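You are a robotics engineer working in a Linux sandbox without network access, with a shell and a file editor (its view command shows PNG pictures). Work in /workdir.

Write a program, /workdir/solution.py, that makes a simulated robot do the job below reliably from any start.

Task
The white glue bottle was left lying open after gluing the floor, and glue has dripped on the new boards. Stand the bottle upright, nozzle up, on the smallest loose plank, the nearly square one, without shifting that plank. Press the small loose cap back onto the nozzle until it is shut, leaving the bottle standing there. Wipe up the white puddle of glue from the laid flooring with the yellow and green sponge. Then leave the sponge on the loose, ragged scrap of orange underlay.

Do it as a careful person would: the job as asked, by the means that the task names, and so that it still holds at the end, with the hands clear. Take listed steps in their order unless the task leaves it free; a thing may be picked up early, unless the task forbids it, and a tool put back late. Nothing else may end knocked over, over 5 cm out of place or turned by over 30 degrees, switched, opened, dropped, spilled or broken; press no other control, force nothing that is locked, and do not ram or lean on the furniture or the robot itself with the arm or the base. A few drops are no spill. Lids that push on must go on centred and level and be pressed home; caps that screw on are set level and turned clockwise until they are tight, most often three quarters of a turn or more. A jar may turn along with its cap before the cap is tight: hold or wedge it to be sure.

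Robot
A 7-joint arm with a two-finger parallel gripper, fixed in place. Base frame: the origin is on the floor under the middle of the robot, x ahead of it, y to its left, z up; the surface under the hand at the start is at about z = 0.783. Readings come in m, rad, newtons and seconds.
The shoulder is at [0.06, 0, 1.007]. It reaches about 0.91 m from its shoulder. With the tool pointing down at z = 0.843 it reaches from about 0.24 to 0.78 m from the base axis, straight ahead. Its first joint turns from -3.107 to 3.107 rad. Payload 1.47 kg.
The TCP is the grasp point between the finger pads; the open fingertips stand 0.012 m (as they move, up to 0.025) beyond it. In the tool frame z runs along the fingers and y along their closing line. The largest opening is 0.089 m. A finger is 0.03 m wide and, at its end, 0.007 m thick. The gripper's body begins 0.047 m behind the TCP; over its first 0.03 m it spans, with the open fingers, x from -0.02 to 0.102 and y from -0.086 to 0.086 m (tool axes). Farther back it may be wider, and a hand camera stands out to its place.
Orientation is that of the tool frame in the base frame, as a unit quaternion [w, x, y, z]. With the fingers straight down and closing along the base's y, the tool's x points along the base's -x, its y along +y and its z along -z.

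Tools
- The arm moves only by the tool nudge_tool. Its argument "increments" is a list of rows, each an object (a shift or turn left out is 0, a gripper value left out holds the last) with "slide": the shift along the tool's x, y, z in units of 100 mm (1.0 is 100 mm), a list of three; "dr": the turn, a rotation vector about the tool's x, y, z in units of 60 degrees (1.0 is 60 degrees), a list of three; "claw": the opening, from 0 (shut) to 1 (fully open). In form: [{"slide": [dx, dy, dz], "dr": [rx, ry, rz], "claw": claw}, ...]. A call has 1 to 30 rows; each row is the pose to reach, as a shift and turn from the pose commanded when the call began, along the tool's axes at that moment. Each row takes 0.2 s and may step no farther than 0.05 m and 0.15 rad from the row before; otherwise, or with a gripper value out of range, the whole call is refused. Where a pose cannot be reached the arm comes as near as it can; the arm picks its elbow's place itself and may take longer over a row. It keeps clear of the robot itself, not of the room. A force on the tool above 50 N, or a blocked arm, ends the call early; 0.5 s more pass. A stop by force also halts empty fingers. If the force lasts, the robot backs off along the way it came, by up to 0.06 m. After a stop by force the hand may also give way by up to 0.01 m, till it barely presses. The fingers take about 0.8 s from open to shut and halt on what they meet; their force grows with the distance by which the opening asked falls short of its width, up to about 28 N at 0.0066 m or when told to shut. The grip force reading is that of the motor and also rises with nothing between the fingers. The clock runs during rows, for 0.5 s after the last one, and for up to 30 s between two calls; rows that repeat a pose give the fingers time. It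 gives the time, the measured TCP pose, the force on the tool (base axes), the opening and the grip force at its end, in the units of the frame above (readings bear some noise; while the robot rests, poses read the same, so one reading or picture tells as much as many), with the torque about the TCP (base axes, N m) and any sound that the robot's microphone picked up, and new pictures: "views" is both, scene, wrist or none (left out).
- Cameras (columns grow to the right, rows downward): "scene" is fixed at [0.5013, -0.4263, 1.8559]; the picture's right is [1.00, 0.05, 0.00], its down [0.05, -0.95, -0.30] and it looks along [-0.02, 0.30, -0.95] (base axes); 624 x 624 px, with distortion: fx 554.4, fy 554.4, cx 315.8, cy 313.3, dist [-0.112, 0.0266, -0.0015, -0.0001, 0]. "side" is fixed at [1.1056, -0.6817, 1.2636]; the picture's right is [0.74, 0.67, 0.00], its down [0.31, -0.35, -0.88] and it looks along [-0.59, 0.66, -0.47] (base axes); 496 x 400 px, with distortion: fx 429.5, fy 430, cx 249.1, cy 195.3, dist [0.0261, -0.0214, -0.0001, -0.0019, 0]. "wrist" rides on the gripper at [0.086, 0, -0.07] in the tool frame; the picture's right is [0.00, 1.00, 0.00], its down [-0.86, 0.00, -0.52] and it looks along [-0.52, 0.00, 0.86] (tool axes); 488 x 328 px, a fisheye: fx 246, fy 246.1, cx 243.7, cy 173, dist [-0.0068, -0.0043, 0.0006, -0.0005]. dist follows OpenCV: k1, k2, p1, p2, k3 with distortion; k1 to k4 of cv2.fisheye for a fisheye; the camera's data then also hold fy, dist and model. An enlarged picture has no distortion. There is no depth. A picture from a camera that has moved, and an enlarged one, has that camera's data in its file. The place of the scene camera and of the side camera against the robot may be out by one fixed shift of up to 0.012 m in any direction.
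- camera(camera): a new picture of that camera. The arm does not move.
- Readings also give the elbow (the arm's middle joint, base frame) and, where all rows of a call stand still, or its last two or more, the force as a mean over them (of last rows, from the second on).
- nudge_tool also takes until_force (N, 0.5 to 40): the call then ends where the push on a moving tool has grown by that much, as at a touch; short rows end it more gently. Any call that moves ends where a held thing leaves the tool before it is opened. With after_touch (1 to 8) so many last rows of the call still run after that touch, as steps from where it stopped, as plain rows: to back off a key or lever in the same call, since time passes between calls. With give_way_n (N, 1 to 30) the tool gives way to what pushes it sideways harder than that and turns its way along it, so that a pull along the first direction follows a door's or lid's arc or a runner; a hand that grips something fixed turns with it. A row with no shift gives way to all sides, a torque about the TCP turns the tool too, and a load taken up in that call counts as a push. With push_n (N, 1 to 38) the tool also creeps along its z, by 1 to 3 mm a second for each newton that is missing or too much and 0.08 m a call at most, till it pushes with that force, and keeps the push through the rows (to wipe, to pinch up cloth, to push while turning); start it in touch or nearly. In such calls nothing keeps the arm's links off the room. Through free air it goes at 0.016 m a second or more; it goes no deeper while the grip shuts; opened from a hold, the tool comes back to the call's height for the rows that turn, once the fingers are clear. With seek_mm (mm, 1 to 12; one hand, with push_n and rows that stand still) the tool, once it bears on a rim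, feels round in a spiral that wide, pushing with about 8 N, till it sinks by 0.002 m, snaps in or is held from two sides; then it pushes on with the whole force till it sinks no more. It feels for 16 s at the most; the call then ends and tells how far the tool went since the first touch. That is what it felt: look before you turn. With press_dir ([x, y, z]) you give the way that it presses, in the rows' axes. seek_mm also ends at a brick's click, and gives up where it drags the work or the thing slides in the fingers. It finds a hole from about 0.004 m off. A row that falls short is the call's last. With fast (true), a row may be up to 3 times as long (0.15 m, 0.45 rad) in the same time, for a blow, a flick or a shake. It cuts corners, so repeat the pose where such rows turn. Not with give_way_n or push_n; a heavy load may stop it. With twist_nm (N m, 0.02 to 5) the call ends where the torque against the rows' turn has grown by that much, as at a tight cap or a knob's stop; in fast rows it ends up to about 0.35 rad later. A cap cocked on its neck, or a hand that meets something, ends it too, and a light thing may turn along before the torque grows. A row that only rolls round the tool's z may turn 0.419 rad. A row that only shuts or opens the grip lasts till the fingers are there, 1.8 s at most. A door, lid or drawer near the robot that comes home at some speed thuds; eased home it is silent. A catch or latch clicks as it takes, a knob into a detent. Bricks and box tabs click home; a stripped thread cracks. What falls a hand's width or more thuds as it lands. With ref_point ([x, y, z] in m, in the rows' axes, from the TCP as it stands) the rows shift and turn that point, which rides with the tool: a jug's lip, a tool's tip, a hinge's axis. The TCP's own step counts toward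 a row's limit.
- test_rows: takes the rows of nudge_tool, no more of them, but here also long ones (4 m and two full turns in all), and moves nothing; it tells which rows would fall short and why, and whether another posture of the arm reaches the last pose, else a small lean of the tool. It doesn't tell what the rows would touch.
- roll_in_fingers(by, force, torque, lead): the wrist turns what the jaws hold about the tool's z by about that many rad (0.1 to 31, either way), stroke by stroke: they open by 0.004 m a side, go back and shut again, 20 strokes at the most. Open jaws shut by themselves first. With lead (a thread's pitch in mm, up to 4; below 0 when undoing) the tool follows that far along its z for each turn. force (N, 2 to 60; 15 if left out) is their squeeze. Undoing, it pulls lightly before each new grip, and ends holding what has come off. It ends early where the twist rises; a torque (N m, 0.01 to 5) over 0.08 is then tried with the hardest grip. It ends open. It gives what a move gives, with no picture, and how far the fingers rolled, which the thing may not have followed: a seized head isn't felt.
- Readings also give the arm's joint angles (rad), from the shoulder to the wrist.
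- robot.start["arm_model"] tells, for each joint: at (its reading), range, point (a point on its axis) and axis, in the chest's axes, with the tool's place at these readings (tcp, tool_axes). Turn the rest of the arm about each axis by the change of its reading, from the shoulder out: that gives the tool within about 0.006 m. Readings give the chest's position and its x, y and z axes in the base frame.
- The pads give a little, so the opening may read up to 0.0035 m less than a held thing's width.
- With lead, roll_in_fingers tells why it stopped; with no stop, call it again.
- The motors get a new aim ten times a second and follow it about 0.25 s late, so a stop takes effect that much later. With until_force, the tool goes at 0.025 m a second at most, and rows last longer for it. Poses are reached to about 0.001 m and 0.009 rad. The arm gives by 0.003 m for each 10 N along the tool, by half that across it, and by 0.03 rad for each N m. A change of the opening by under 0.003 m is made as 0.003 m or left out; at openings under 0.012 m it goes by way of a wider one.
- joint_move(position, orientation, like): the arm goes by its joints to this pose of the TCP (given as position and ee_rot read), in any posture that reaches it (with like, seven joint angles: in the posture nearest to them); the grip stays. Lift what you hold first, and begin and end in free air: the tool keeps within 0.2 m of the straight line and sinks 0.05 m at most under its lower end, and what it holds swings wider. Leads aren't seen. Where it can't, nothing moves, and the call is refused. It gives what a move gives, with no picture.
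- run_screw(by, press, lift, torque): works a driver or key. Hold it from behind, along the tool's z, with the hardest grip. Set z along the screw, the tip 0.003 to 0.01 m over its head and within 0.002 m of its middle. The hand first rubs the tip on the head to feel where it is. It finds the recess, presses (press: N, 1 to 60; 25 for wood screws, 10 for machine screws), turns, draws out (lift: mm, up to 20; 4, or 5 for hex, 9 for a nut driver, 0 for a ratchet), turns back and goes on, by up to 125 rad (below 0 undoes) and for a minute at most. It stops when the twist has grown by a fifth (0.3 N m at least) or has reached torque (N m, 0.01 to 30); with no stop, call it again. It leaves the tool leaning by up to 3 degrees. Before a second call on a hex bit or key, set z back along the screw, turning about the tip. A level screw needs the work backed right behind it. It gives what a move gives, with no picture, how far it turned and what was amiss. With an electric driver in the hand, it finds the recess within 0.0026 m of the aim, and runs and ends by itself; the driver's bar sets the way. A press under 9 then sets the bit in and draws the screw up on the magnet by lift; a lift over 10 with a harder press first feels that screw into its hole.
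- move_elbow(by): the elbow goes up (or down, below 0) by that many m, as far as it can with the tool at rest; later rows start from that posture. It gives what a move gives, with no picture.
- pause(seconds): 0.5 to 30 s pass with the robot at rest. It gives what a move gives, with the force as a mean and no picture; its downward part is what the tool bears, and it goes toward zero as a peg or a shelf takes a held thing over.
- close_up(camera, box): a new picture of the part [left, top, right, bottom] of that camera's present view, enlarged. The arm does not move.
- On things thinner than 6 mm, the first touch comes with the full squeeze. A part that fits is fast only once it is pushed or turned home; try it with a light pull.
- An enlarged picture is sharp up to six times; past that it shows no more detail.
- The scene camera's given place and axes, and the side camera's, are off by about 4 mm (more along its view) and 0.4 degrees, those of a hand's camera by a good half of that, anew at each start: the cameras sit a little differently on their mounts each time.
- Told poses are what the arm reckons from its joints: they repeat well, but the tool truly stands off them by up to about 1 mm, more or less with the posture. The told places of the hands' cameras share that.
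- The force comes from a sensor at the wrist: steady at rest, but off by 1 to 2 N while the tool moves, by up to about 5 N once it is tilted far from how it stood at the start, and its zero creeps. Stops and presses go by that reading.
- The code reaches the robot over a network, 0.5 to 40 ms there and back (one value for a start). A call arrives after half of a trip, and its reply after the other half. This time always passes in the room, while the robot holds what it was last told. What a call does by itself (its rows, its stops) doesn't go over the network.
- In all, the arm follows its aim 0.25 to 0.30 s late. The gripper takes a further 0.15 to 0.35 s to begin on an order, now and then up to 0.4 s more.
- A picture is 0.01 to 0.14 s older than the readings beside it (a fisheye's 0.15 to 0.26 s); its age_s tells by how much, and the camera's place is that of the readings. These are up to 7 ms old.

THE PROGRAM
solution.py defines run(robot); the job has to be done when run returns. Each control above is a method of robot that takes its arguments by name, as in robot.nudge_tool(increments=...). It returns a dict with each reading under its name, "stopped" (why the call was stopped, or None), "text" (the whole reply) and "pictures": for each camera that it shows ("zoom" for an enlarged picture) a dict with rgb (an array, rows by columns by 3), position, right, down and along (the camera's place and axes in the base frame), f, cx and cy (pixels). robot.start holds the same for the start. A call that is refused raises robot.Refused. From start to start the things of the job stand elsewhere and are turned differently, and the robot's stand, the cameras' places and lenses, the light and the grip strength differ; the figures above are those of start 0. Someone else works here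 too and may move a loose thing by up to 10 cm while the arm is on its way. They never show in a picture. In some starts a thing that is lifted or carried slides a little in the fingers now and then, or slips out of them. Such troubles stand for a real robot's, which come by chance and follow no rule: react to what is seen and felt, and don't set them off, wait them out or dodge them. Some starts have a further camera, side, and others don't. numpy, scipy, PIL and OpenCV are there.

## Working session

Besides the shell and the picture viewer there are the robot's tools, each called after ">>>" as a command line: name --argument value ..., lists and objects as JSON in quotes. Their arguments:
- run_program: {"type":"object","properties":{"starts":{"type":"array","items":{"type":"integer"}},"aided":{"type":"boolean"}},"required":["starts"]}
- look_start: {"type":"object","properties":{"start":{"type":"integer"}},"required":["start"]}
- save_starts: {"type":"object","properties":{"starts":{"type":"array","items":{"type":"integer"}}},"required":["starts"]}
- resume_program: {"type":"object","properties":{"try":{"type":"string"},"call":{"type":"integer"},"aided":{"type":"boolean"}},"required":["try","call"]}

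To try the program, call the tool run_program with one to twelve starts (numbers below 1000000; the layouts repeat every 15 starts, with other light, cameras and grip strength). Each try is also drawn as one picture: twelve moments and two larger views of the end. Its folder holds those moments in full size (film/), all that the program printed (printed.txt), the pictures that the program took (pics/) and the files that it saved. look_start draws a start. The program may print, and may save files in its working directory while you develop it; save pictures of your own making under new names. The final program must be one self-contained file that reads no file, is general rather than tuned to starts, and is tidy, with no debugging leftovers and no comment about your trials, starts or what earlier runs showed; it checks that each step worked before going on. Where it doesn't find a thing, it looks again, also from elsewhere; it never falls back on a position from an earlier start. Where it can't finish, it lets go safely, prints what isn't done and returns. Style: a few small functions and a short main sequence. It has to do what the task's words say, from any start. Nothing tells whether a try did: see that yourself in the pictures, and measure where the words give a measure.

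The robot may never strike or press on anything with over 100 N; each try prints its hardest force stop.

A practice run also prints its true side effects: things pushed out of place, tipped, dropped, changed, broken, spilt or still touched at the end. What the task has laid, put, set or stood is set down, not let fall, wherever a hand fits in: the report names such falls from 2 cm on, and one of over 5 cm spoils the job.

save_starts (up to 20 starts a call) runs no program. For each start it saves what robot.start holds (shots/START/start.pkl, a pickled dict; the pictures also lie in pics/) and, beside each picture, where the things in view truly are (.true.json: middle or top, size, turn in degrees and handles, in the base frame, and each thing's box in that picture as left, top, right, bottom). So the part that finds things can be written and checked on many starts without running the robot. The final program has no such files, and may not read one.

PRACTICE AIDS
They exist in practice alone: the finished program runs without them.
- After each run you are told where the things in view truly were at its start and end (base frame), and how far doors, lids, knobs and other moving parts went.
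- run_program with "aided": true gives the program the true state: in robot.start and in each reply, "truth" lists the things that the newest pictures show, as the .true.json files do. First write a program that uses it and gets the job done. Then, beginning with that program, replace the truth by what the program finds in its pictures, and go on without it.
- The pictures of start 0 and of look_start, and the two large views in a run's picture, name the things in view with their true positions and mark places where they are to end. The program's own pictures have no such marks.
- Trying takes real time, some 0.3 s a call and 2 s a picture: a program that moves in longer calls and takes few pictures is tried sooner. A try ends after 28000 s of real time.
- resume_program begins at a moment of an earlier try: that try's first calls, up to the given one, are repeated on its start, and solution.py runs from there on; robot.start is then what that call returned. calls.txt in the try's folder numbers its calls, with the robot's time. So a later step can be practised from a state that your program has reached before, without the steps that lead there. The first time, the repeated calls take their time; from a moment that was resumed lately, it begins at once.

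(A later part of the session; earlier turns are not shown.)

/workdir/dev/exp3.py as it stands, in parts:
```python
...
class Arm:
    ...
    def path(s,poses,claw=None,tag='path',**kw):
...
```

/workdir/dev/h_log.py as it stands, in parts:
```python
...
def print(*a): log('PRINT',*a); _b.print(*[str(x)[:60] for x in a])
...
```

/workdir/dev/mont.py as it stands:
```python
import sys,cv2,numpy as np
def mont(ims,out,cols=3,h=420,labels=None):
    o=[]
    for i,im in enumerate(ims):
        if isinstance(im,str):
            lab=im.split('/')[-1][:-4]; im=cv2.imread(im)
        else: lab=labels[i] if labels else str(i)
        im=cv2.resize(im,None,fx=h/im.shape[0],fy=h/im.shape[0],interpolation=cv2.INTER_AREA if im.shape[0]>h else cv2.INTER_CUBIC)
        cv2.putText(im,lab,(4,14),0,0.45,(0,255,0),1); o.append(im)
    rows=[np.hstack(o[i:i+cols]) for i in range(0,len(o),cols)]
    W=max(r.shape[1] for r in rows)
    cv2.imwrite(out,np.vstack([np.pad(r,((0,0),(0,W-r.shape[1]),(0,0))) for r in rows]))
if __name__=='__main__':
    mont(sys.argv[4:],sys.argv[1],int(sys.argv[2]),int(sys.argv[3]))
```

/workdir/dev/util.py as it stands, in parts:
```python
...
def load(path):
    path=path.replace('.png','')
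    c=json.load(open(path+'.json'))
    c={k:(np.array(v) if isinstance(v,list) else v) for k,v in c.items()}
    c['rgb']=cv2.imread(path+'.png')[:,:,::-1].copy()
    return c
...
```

View /workdir/pics/m.png

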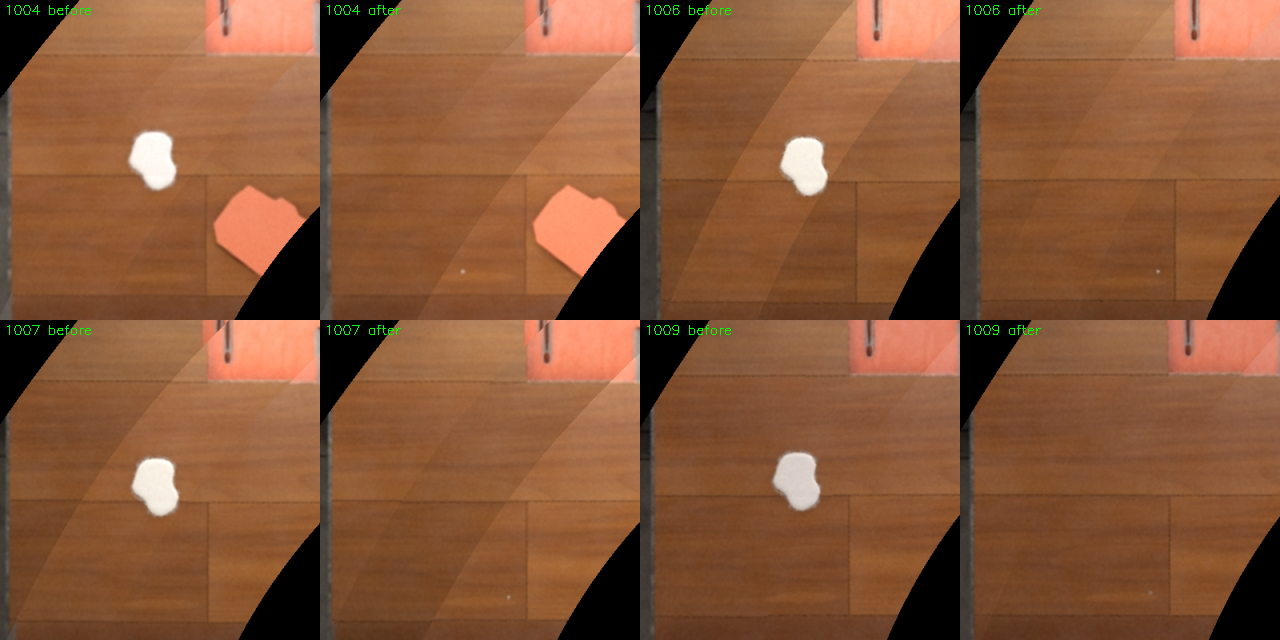

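>>> run_program --starts '[2012,2013,2014,2015,2016,2017,2018,2019,2020,2021,2022,2023]' --aided false

```text
start 2012: the program ran to its end; ended at 408 s after 257 calls; force stops 0; side effects: none; picture: runs/037_start2012/film.png
truly, at the start (base frame, m): floor glue bottle middle [0.75, 0.128, 0.813], turned -73.0 degrees; short plank middle [0.378, 0.087, 0.79], turned 0.0 degrees; sponge middle [0.403, -0.135, 0.814]; underlay scrap middle [0.706, -0.488, 0.799], turned -46.0 degrees; full plank middle [0.705, 0.342, 0.82], turned -82.0 degrees; full plank middle [0.701, 0.333, 0.805], turned -83.0 degrees; full plank middle [0.697, 0.324, 0.79], turned -84.0 degrees
truly, at the end (base frame, m): floor glue bottle middle [0.383, 0.088, 0.917], turned -161.0 degrees; short plank middle [0.378, 0.087, 0.79], turned 0.0 degrees; sponge middle [0.698, -0.483, 0.817]; underlay scrap middle [0.706, -0.488, 0.799], turned -46.0 degrees; nozzle cap middle [0.383, 0.088, 1.028], turned -69.0 degrees
The job is done.

start 2013: the program ran to its end; ended at 403 s after 260 calls; force stops 0; side effects: none; picture: runs/037_start2013/film.png
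truly, at the start (base frame, m): floor glue bottle middle [0.7, 0.128, 0.813], turned -73.0 degrees; short plank middle [0.328, 0.087, 0.79], turned 0.0 degrees; sponge middle [0.347, -0.067, 0.814]; underlay scrap middle [0.559, -0.489, 0.799], turned -107.0 degrees; nozzle cap middle [0.53, -0.05, 0.796], turned -90.0 degrees; full plank middle [0.651, 0.333, 0.805], turned -83.0 degrees; full plank middle [0.655, 0.342, 0.82], turned -82.0 degrees; full plank middle [0.647, 0.324, 0.79], turned -84.0 degrees
truly, at the end (base frame, m): floor glue bottle middle [0.334, 0.093, 0.917], turned -157.0 degrees; short plank middle [0.328, 0.087, 0.79], turned 0.0 degrees; sponge middle [0.563, -0.484, 0.817]; underlay scrap middle [0.559, -0.488, 0.799], turned -107.0 degrees; nozzle cap middle [0.334, 0.093, 1.028], turned -65.0 degrees
The job is done.

start 2014: the program ran to its end; ended at 758 s after 563 calls; force stops 0; side effects: short plank was pushed out of place; sponge was laid on the spill, not wiped over it; picture: runs/037_start2014/film.png
truly, at the start (base frame, m): floor glue bottle middle [0.75, 0.178, 0.813], turned -73.0 degrees; short plank middle [0.378, 0.137, 0.79], turned 0.0 degrees; sponge middle [0.332, -0.01, 0.814]; underlay scrap middle [0.704, -0.385, 0.799], turned -25.0 degrees; nozzle cap middle [0.58, 0.0, 0.796], turned -90.0 degrees
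truly, at the end (base frame, m): floor glue bottle middle [0.383, 0.137, 0.902], turned -170.0 degrees; short plank middle [0.275, 0.13, 0.79], turned 0.0 degrees; sponge middle [0.332, -0.01, 0.814]; underlay scrap middle [0.704, -0.385, 0.799], turned -25.0 degrees; full plank middle [0.705, 0.392, 0.82], turned -82.0 degrees; full plank middle [0.701, 0.383, 0.805], turned -83.0 degrees; full plank middle [0.697, 0.374, 0.79], turned -84.0 degrees
Looking again: the fingers lost their hold
Looking again: the fingers lost their hold
Looking again: the plank is nowhere to be seen
Looking again: the plank is nowhere to be seen
Looking again: the plank is nowhere to be seen
Looking again: the plank is nowhere to be seen
Looking again: the plank is nowhere to be seen
Looking again: the plank is nowhere to be seen
Looking again: the plank is nowhere to be seen
Looking again: the plank is nowhere to be seen
Looking again: the plank is nowhere to be seen
Looking again: the plank is nowhere to be seen
Looking again: the plank is nowhere to be seen
Looking again: the plank is nowhere to be seen
Not done: standing the bottle on the plank; shutting the cap; wiping up the glue; leaving the sponge on the scrap

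start 2015: the program ran to its end; ended at 447 s after 298 calls; force stops 0; side effects: none; picture: runs/037_start2015/film.png
truly, at the start (base frame, m): floor glue bottle middle [0.7, 0.278, 0.813], turned -73.0 degrees; short plank middle [0.328, 0.237, 0.79], turned 0.0 degrees; sponge middle [0.274, 0.077, 0.814]; underlay scrap middle [0.641, -0.357, 0.799], turned -130.0 degrees; nozzle cap middle [0.53, 0.1, 0.796], turned -90.0 degrees
truly, at the end (base frame, m): floor glue bottle middle [0.327, 0.242, 0.917], turned -137.0 degrees; short plank middle [0.328, 0.237, 0.79], turned 0.0 degrees; sponge middle [0.653, -0.344, 0.817]; underlay scrap middle [0.64, -0.357, 0.799], turned -129.0 degrees; nozzle cap middle [0.327, 0.242, 1.028], turned -67.0 degrees
Looking again: the fingers lost their hold
The job is done.

start 2016: the program ran to its end; ended at 388 s after 243 calls; force stops 0; side effects: none; picture: runs/037_start2016/film.png
truly, at the start (base frame, m): floor glue bottle middle [0.75, 0.328, 0.813], turned -73.0 degrees; short plank middle [0.378, 0.287, 0.79], turned 0.0 degrees; sponge middle [0.314, 0.132, 0.814]; underlay scrap middle [0.768, -0.265, 0.799], turned -32.0 degrees; nozzle cap middle [0.58, 0.15, 0.796], turned -90.0 degrees
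truly, at the end (base frame, m): floor glue bottle middle [0.381, 0.291, 0.917], turned -135.0 degrees; short plank middle [0.378, 0.287, 0.79], turned 0.0 degrees; sponge middle [0.76, -0.259, 0.817]; underlay scrap middle [0.769, -0.265, 0.799], turned -32.0 degrees; nozzle cap middle [0.381, 0.291, 1.028], turned -66.0 degrees
The job is done.

start 2017: the program ran to its end; ended at 505 s after 299 calls; force stops 0; side effects: none; picture: runs/037_start2017/film.png
truly, at the start (base frame, m): floor glue bottle middle [0.8, 0.128, 0.813], turned -73.0 degrees; short plank middle [0.428, 0.087, 0.79], turned 0.0 degrees; sponge middle [0.478, -0.145, 0.814]; underlay scrap middle [0.707, -0.456, 0.799], turned -3.0 degrees; nozzle cap middle [0.63, -0.05, 0.796], turned -90.0 degrees
truly, at the end (base frame, m): floor glue bottle middle [0.429, 0.087, 0.917], turned 28.0 degrees; short plank middle [0.428, 0.087, 0.79], turned 0.0 degrees; sponge middle [0.697, -0.457, 0.817]; underlay scrap middle [0.707, -0.456, 0.799], turned -3.0 degrees; nozzle cap middle [0.429, 0.087, 1.028], turned -71.0 degrees
The job is done.

start 2018: the program ran to its end; ended at 418 s after 263 calls; force stops 0; side effects: none; picture: runs/037_start2018/film.png
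truly, at the start (base frame, m): floor glue bottle middle [0.75, 0.078, 0.813], turned -73.0 degrees; short plank middle [0.378, 0.037, 0.79], turned 0.0 degrees; sponge middle [0.434, -0.093, 0.814]; underlay scrap middle [0.701, -0.502, 0.799], turned 69.0 degrees; nozzle cap middle [0.58, -0.1, 0.796], turned -90.0 degrees; full plank middle [0.705, 0.292, 0.82], turned -82.0 degrees; full plank middle [0.701, 0.283, 0.805], turned -83.0 degrees; full plank middle [0.697, 0.274, 0.79], turned -84.0 degrees
truly, at the end (base frame, m): floor glue bottle middle [0.382, 0.042, 0.917], turned 22.0 degrees; short plank middle [0.378, 0.037, 0.79], turned 0.0 degrees; sponge middle [0.705, -0.516, 0.817]; underlay scrap middle [0.7, -0.501, 0.799], turned 69.0 degrees; nozzle cap middle [0.382, 0.042, 1.028], turned -70.0 degrees
The job is done.

start 2019: the program ran to its end; ended at 418 s after 272 calls; force stops 0; side effects: none; picture: runs/037_start2019/film.png
truly, at the start (base frame, m): floor glue bottle middle [0.75, 0.428, 0.813], turned -73.0 degrees; short plank middle [0.378, 0.387, 0.79], turned 0.0 degrees; sponge middle [0.361, 0.233, 0.814]; underlay scrap middle [0.772, -0.169, 0.799], turned -161.0 degrees; nozzle cap middle [0.58, 0.25, 0.796], turned -90.0 degrees
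truly, at the end (base frame, m): floor glue bottle middle [0.377, 0.386, 0.917], turned -126.0 degrees; short plank middle [0.378, 0.387, 0.79], turned 0.0 degrees; sponge middle [0.786, -0.163, 0.817]; underlay scrap middle [0.772, -0.169, 0.799], turned -161.0 degrees; nozzle cap middle [0.377, 0.386, 1.028], turned -64.0 degrees
The job is done.

start 2020: the program ran to its end; ended at 735 s after 568 calls; force stops 0; side effects: short plank was pushed out of place; sponge was laid on the spill, not wiped over it; picture: runs/037_start2020/film.png
truly, at the start (base frame, m): floor glue bottle middle [0.7, 0.128, 0.813], turned -73.0 degrees; short plank middle [0.328, 0.087, 0.79], turned 0.0 degrees; sponge middle [0.251, -0.057, 0.814]; underlay scrap middle [0.621, -0.417, 0.799], turned 175.0 degrees; nozzle cap middle [0.53, -0.05, 0.796], turned -90.0 degrees
truly, at the end (base frame, m): floor glue bottle middle [0.376, 0.106, 0.902], turned -158.0 degrees; short plank middle [0.266, 0.071, 0.79], turned 6.0 degrees; sponge middle [0.251, -0.057, 0.814]; underlay scrap middle [0.621, -0.417, 0.799], turned 175.0 degrees; full plank middle [0.655, 0.342, 0.82], turned -82.0 degrees; full plank middle [0.651, 0.333, 0.805], turned -83.0 degrees; full plank middle [0.647, 0.324, 0.79], turned -84.0 degrees
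Looking again: the plank is nowhere to be seen
Looking again: the plank is nowhere to be seen
Looking again: the plank is nowhere to be seen
Looking again: the plank is nowhere to be seen
Looking again: the plank is nowhere to be seen
Looking again: the plank is nowhere to be seen
Looking again: the plank is nowhere to be seen
Looking again: the plank is nowhere to be seen
Looking again: the plank is nowhere to be seen
Looking again: the plank is nowhere to be seen
Looking again: the plank is nowhere to be seen
Looking again: the plank is nowhere to be seen
Looking again: the plank is nowhere to be seen
Not done: standing the bottle on the plank; shutting the cap; wiping up the glue; leaving the sponge on the scrap

start 2021: the program ran to its end; ended at 413 s after 262 calls; force stops 0; side effects: none; picture: runs/037_start2021/film.png
truly, at the start (base frame, m): floor glue bottle middle [0.7, 0.078, 0.813], turned -73.0 degrees; short plank middle [0.328, 0.037, 0.79], turned 0.0 degrees; sponge middle [0.337, -0.115, 0.814]; underlay scrap middle [0.57, -0.579, 0.799], turned -101.0 degrees; nozzle cap middle [0.53, -0.1, 0.796], turned -90.0 degrees; full plank middle [0.655, 0.292, 0.82], turned -82.0 degrees; full plank middle [0.651, 0.283, 0.805], turned -83.0 degrees; full plank middle [0.647, 0.274, 0.79], turned -84.0 degrees
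truly, at the end (base frame, m): floor glue bottle middle [0.327, 0.041, 0.917], turned 23.0 degrees; short plank middle [0.328, 0.037, 0.79], turned 0.0 degrees; sponge middle [0.577, -0.561, 0.817]; underlay scrap middle [0.57, -0.579, 0.799], turned -101.0 degrees; nozzle cap middle [0.327, 0.041, 1.028], turned -66.0 degrees
The job is done.

start 2022: the program ran to its end; ended at 415 s after 264 calls; force stops 0; side effects: none; picture: runs/037_start2022/film.png
truly, at the start (base frame, m): floor glue bottle middle [0.75, 0.078, 0.813], turned -73.0 degrees; short plank middle [0.378, 0.037, 0.79], turned 0.0 degrees; sponge middle [0.335, -0.092, 0.814]; underlay scrap middle [0.607, -0.456, 0.799], turned -6.0 degrees; nozzle cap middle [0.58, -0.1, 0.796], turned -90.0 degrees
truly, at the end (base frame, m): floor glue bottle middle [0.38, 0.039, 0.917], turned 21.0 degrees; short plank middle [0.378, 0.037, 0.79], turned 0.0 degrees; sponge middle [0.596, -0.46, 0.817]; underlay scrap middle [0.607, -0.456, 0.799], turned -6.0 degrees; nozzle cap middle [0.38, 0.039, 1.028], turned -70.0 degrees
The job is done.

start 2023: the program ran to its end; ended at 385 s after 243 calls; force stops 0; side effects: none; picture: runs/037_start2023/film.png
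truly, at the start (base frame, m): floor glue bottle middle [0.75, 0.078, 0.813], turned -73.0 degrees; short plank middle [0.378, 0.037, 0.79], turned 0.0 degrees; sponge middle [0.38, -0.146, 0.814]; underlay scrap middle [0.663, -0.438, 0.799], turned 173.0 degrees; nozzle cap middle [0.58, -0.1, 0.796], turned -90.0 degrees
truly, at the end (base frame, m): floor glue bottle middle [0.383, 0.04, 0.917], turned 21.0 degrees; short plank middle [0.378, 0.038, 0.79], turned 0.0 degrees; sponge middle [0.678, -0.44, 0.817]; underlay scrap middle [0.663, -0.438, 0.799], turned 173.0 degrees; nozzle cap middle [0.383, 0.04, 1.028], turned -71.0 degrees
The job is done.
```

View /workdir/runs/037_start2020/film.png

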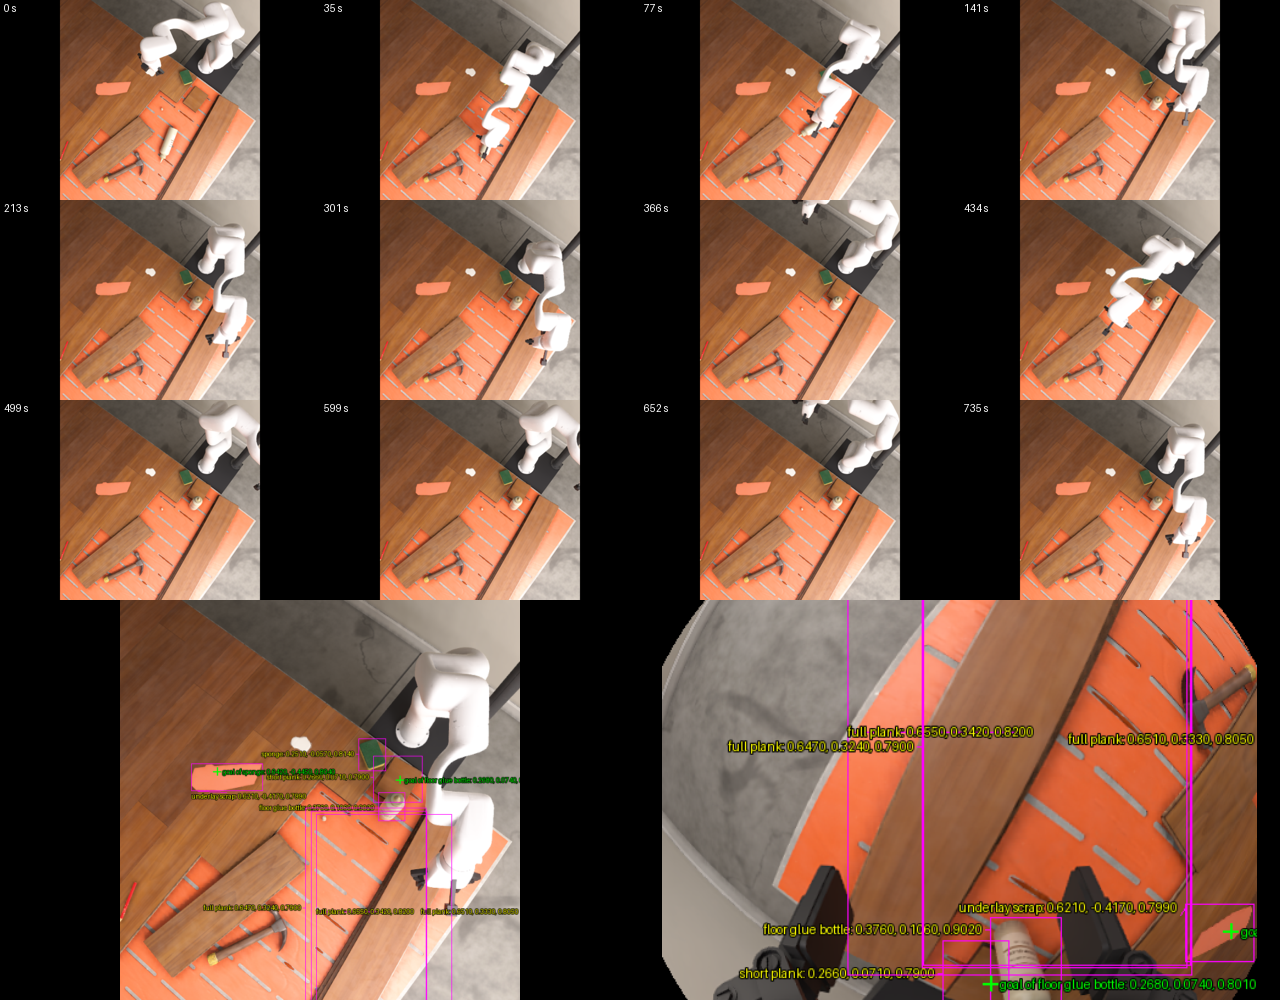

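View /workdir/runs/037_start2014/film.png

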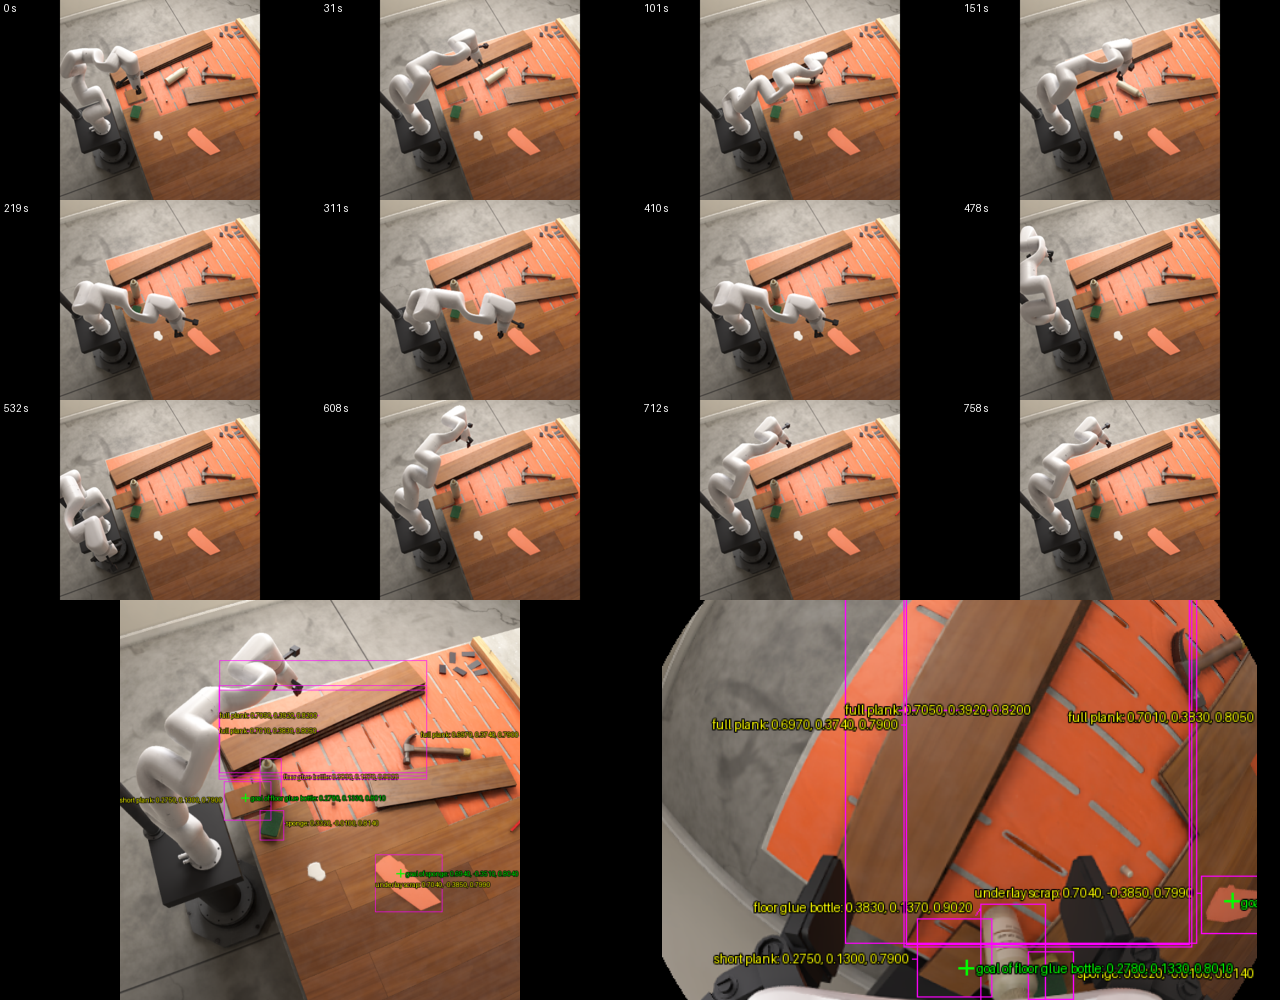

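```bash
cd /workdir; for s in 2020 2014; do echo == $s; head -160 runs/037_start$s/calls.txt | awk '{printf "%s:%s%s ", $1, $2, substr($4,1,2)} END {print ""}' | fold -w 220; ls runs/037_start$s/pics | grep png | head -50 | tr '\n' ' '; done; cat dev/h_log.py; cat dev/t_z.py; cat dev/util.py
```

```text
== 2020
1:0.9nu 2:1.7nu 3:5.3jo 4:6.1nu 5:6.1ca 6:7.2ca 7:8.2ca 8:11.7cl 9:12.9nu 10:13.7nu 11:16.1jo 12:17.6nu 13:17.7ca 14:22.8nu 15:24.1nu 16:25.6jo 17:26.5nu 18:26.6ca 19:26.7cl 20:29.8nu 21:30.7nu 22:32.1jo 23:32.9nu 24:35.
2nu 25:35.2ca 26:40.5nu 27:41.3nu 28:44.2nu 29:46.1nu 30:47.5nu 31:49.6nu 32:52.3nu 33:53.6nu 34:55.0nu 35:55.8nu 36:57.9nu 37:58.7nu 38:60.6jo 39:61.4nu 40:61.4ca 41:62.3ca 42:66.3cl 43:67.8nu 44:68.5nu 45:70.6jo 46:71.
6nu 47:71.6ca 48:76.6nu 49:77.5nu 50:79.3jo 51:80.3nu 52:80.3ca 53:81.9nu 54:83.0nu 55:86.6jo 56:88.4nu 57:90.7nu 58:90.8ca 59:96.2nu 60:96.9nu 61:99.9nu 62:101.8nu 63:103.1nu 64:107.9nu 65:107.9ca 66:108.8nu 67:108.8ca 
68:111.9nu 69:111.9ca 70:112.9nu 71:113.8nu 72:115.2nu 73:116.5nu 74:117.3nu 75:118.6nu 76:121.8nu 77:123.9jo 78:124.7nu 79:124.7ca 80:126.6nu 81:127.3nu 82:131.1jo 83:131.8nu 84:131.9ca 85:133.8nu 86:134.5nu 87:137.6jo 
88:138.6nu 89:138.6ca 90:140.6nu 91:141.5nu 92:144.2jo 93:145.9nu 94:145.9ca 95:147.7nu 96:148.8nu 97:150.6jo 98:152.0nu 99:152.0ca 100:153.8nu 101:155.3nu 102:156.7jo 103:158.1nu 104:158.1ca 105:159.9nu 106:161.4nu 107:
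162.8jo 108:164.2nu 109:164.2ca 110:166.0nu 111:166.7nu 112:167.5nu 113:168.3nu 114:169.8nu 115:171.8jo 116:172.5nu 117:172.6ca 118:174.3nu 119:175.0nu 120:178.8jo 121:179.6nu 122:179.6ca 123:181.3nu 124:182.1nu 125:185.
0jo 126:186.0nu 127:186.0ca 128:187.7nu 129:188.7nu 130:190.5jo 131:191.5nu 132:191.5ca 133:193.2nu 134:194.2nu 135:195.8jo 136:197.2nu 137:197.2ca 138:199.0nu 139:200.5nu 140:202.1jo 141:203.5nu 142:203.5ca 143:205.3nu 
144:206.7nu 145:208.2jo 146:209.6nu 147:209.6ca 148:211.3nu 149:212.0nu 150:212.8nu 151:213.6nu 152:215.1nu 153:217.1jo 154:217.8nu 155:217.8ca 156:219.7nu 157:220.4nu 158:224.2jo 159:225.0nu 160:225.0ca 
000_scene.png 000_side.png 000_wrist.png 006_scene.png 007_scene.png 008_scene.png 009_zoom.png 015_wrist.png 021_wrist.png 022_zoom.png 030_wrist.png 049_scene.png 050_scene.png 051_zoom.png 057_wrist.png 063_wrist.png 071_wrist.png 081_wrist.png 083_scene.png 085_wrist.png 097_scene.png 103_scene.png 108_wrist.png 114_wrist.png 120_wrist.png 126_wrist.png 131_wrist.png 140_scene.png 145_scene.png 150_wrist.png 156_wrist.png 161_wrist.png 167_wrist.png 172_wrist.png 181_scene.png 186_scene.png 191_wrist.png 197_wrist.png 202_wrist.png 207_wrist.png 213_wrist.png 221_scene.png 226_scene.png 231_wrist.png 236_wrist.png 242_wrist.png 247_wrist.png 253_wrist.png 261_scene.png 266_scene.png == 2014
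1:1.0nu 2:1.8nu 3:5.9jo 4:6.7nu 5:6.7ca 6:8.0ca 7:9.0ca 8:12.3cl 9:13.8nu 10:14.6nu 11:17.4jo 12:20.0nu 13:20.1ca 14:24.2nu 15:26.0nu 16:27.1jo 17:28.2nu 18:28.3ca 19:28.4cl 20:31.4nu 21:32.8nu 22:34.1jo 23:34.9nu 24:37.
7nu 25:37.7ca 26:43.1nu 27:43.9nu 28:46.9nu 29:49.0nu 30:50.4nu 31:53.2nu 32:56.5nu 33:57.9nu 34:58.7nu 35:60.7nu 36:61.5nu 37:62.3nu 38:64.3jo 39:65.1nu 40:65.2ca 41:66.0ca 42:69.7cl 43:71.0nu 44:71.8nu 45:73.8jo 46:75.
0nu 47:75.0ca 48:80.6nu 49:81.9nu 50:83.8jo 51:84.8nu 52:84.8ca 53:86.6nu 54:87.6nu 55:91.2jo 56:92.4nu 57:95.6nu 58:95.6ca 59:100.5nu 60:102.1nu 61:105.1nu 62:107.0nu 63:108.5nu 64:112.3nu 65:114.1nu 66:115.5nu 67:116.3
nu 68:117.7nu 69:118.5nu 70:121.3nu 71:123.9jo 72:124.7nu 73:124.7ca 74:125.7ca 75:129.4cl 76:130.7nu 77:131.5nu 78:134.5jo 79:136.3nu 80:136.3ca 81:140.9nu 82:141.9nu 83:143.7jo 84:144.7nu 85:144.7ca 86:146.5nu 87:147.5
nu 88:150.7jo 89:152.4nu 90:154.9nu 91:155.0ca 92:160.3nu 93:161.1nu 94:164.1nu 95:166.1nu 96:167.5nu 97:171.7nu 98:171.7ca 99:172.9nu 100:172.9ca 101:175.5nu 102:175.6ca 103:176.6nu 104:177.6nu 105:178.9nu 106:180.4nu 1
07:181.2nu 108:182.6nu 109:185.6nu 110:187.7jo 111:188.4nu 112:188.5ca 113:190.4nu 114:191.2nu 115:195.0jo 116:195.8nu 117:195.8ca 118:197.7nu 119:198.5nu 120:201.4jo 121:202.4nu 122:202.4ca 123:204.3nu 124:205.3nu 125:2
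08.0jo 126:209.0nu 127:209.0ca 128:210.9nu 129:212.7nu 130:215.2jo 131:217.4nu 132:217.4ca 133:219.3nu 134:220.7nu 135:222.3jo 136:223.8nu 137:223.8ca 138:225.6nu 139:227.8nu 140:230.1jo 141:232.2nu 142:232.3ca 143:234.1
nu 144:234.9nu 145:235.7nu 146:236.5nu 147:237.9nu 148:239.8jo 149:240.6nu 150:240.7ca 151:242.3nu 152:243.1nu 153:246.9jo 154:247.7nu 155:247.8ca 156:249.6nu 157:250.4nu 158:253.4jo 159:254.5nu 160:254.5ca 
000_scene.png 000_side.png 000_wrist.png 006_scene.png 007_scene.png 008_scene.png 009_zoom.png 016_wrist.png 022_wrist.png 023_zoom.png 031_wrist.png 050_scene.png 051_scene.png 052_zoom.png 058_wrist.png 064_wrist.png 072_wrist.png 091_scene.png 092_scene.png 093_zoom.png 099_wrist.png 105_wrist.png 112_wrist.png 121_wrist.png 123_scene.png 125_wrist.png 136_scene.png 141_scene.png 146_wrist.png 152_wrist.png 157_wrist.png 163_wrist.png 169_wrist.png 177_scene.png 182_scene.png 187_wrist.png 192_wrist.png 198_wrist.png 203_wrist.png 209_wrist.png 217_scene.png 222_scene.png 227_wrist.png 232_wrist.png 238_wrist.png 243_wrist.png 248_wrist.png 257_scene.png 262_scene.png 267_wrist.png 

# ---- dev hooks
import json as _json, time as _time, builtins as _b
np.set_printoptions(precision=4,suppress=True,linewidth=200)
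_log=open('log.txt','w'); T={}; _t0=_time.time()
def log(*a): _b.print(*a,file=_log,flush=True)
def print(*a): log('PRINT',*a); _b.print(*[str(x)[:60] for x in a])
class Spy:
    def __init__(s,robot): s.r=robot; s.start=robot.start; s.Refused=robot.Refused; s.n=0; s.note(robot.start)
    def note(s,r):
        for t in r.get('truth',[]): T[t['name']]=t
    def __getattr__(s,n):
        def call(**kw):
            s.n+=1
            try: r=getattr(s.r,n)(**kw)
            except s.Refused as e: log('  REFUSED',n,str(e)[:200]); raise
            s.note(r)
            if 'position' in r and n not in ('camera','close_up'):
                ex={k:v for k,v in r.items() if k in('heard',) or 'reach' in k}
                log(f'  {s.n} {n[:5]}',r['clock'],r['position'],'q',np.round(r['joint angles'],1).tolist(),'F',r['wrist_force'],r['opening'],r['grasp_force'],{k:v for k,v in kw.items() if k in('until_force','push_n')} or '',(r['stopped'] or '')[:50],ex or '')
            return r
        return call
def _wrap(name,true=None):
    f=globals()[name]
    def g(*a,**k):
        r=f(*a,**k); extra=''
        if true in T and hasattr(r,'score') and r[1] is not None:
            c=r.middle if isinstance(r,Patch) else None
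            if c is None:
                s=a[0].pose.carrying(r) if 'in_hand' in name else r
                c=s.foot+s.axis*(0.0135 if 'cap' in true else 0.119)
            extra=f'err {np.round((c-T[true]["centre"])*1000,1)} tilt {T[true].get("tilt")}'
        log(f'{name} [{_time.time()-_t0:.0f}s]',(len(r[0]) if name=='glue_left' else (round(float(r.score),2),*r[1:]) if hasattr(r,'score') else r),extra)
        return r
    globals()[name]=g
for _n,_t in [('plank_in','short plank'),('puddle_in',0),('scrap_in','underlay scrap'),('sponge_in','sponge'),('bottle_in','floor glue bottle'),('cap_in','nozzle cap'),('bottle_near','floor glue bottle'),('bottle_in_hand','floor glue bottle'),('bare_floor',0),('neck_near','floor glue bottle'),('cap_on','nozzle cap'),('cap_in_hand','nozzle cap'),('free_spot',0),('glue_left',0),('resting',0),('cap_grip',0)]:
    if _n in globals(): _wrap(_n,_t)
_confirm=confirm
ROUNDS=9
def confirm(found,name,least=SURE):
    if found.score<least: log('CONFIRM FAILS',name,found)
    return _confirm(found,name,least)
_run=run
def run(robot):
    import traceback
    r=Spy(robot)
    try: prepare(r); _run(r)
    except Exception as e: log(traceback.format_exc()); _b.print('CRASH',repr(e)[:100])
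    _b.print(f'real {_time.time()-_t0:.0f}s')
def prepare(robot): pass
import sys,glob,json; sys.path.insert(0,'/workdir/dev')
from util import *
d=sys.argv[1]; ims=[]
for n in sys.argv[2:]:
    f=glob.glob(f'/workdir/runs/{d}/pics/{int(n):03d}_*.png')[0]; im=cv2.imread(f); cv2.putText(im,n,(5,30),0,1,(0,0,255),2); ims.append(im)
mont(ims,'/workdir/pics/m.png',4,330)
import json,cv2,numpy as np,pickle,sys
sys.path.insert(0,'/workdir/dev')
from base import project
from mont import mont
def load(path):
    path=path.replace('.png','')
    c=json.load(open(path+'.json'))
    c={k:(np.array(v) if isinstance(v,list) else v) for k,v in c.items()}
    c['rgb']=cv2.imread(path+'.png')[:,:,::-1].copy()
    return c
def shot(s): return pickle.load(open(f'/workdir/shots/{s}/start.pkl','rb'))
def truth(s):
    T={}
    import os
    for c in ['scene','wrist','side']:
        f=f'/workdir/shots/{s}/pics/000_{c}.true.json'
        if os.path.exists(f):
            for t in json.load(open(f))['things']: T.setdefault(t['name'],t)
    return T
def overlay(pic,pts,w,scale=1):
    import vis
    im=cv2.resize(pic['rgb'][:,:,::-1].copy(),None,fx=scale,fy=scale,interpolation=cv2.INTER_CUBIC)
    for (u,v),k in zip(vis.project(pic,pts),w):
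        if k>0 and abs(u)<3000: cv2.circle(im,(int(((u+.5)*scale-.5)*16),int(((v+.5)*scale-.5)*16)),20,(255,0,0) if k==1 else (0,160,0),-1,cv2.LINE_AA,4)
    return im
```

```bash
cd /workdir; python - <<'E'
import sys; sys.path.insert(0,'dev')
from util import *
ims=[]
for d,ns in (('037_start2020',['071_wrist','081_wrist','083_scene','085_wrist']),('037_start2014',['112_wrist','121_wrist','123_scene','125_wrist']),('037_start2013',None)):
    if ns is None:
        import glob
        fs=sorted(glob.glob(f'runs/{d}/pics/*.png')); k=[i for i,f in enumerate(fs) if 'scene' in f and 'wrist' in fs[i-1] and 'wrist' in fs[i+1]][0]
        ns=[f.split('/')[-1][:-4] for f in fs[k-2:k+2]]
    for n in ns:
        im=cv2.imread(f'runs/{d}/pics/{n}.png'); cv2.putText(im,d[-4:]+' '+n,(5,30),0,1,(0,0,255),2); ims.append(im)
        p=load(f'runs/{d}/pics/{n}.png'); print(d,n,p['position'],p['along'])
mont(ims,'pics/m.png',4,420)
E
```

```text
037_start2020 071_wrist [0.566  0.1005 0.9827] [ 0.15   -0.0595 -0.9869]
037_start2020 081_wrist [0.4504 0.2288 0.9199] [ 0.2232 -0.9607  0.1655]
037_start2020 083_scene [0.7285 0.0971 2.204 ] [-0.1653 -0.1311 -0.9775]
037_start2020 085_wrist [0.311  0.1887 0.927 ] [ 0.2124 -0.968   0.1336]
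037_start2014 112_wrist [0.6301 0.0863 0.9779] [ 0.0974 -0.1353 -0.986 ]
037_start2014 121_wrist [0.5481 0.2607 0.9213] [ 0.2262 -0.9629  0.1469]
037_start2014 123_scene [ 0.2959 -0.6145  2.212 ] [ 0.16    0.4028 -0.9012]
037_start2014 125_wrist [0.3558 0.2328 0.9334] [ 0.3085 -0.9511  0.014 ]
037_start2013 071_wrist [0.5656 0.1136 0.9719] [ 0.1481 -0.0665 -0.9868]
037_start2013 081_wrist [0.4475 0.243  0.9205] [ 0.2465 -0.9548  0.1661]
037_start2013 083_scene [ 0.5953 -0.0973  2.2525] [-0.0618 -0.0103 -0.998 ]
037_start2013 085_wrist [0.3105 0.1864 0.9186] [ 0.2298 -0.9569  0.1771]
```

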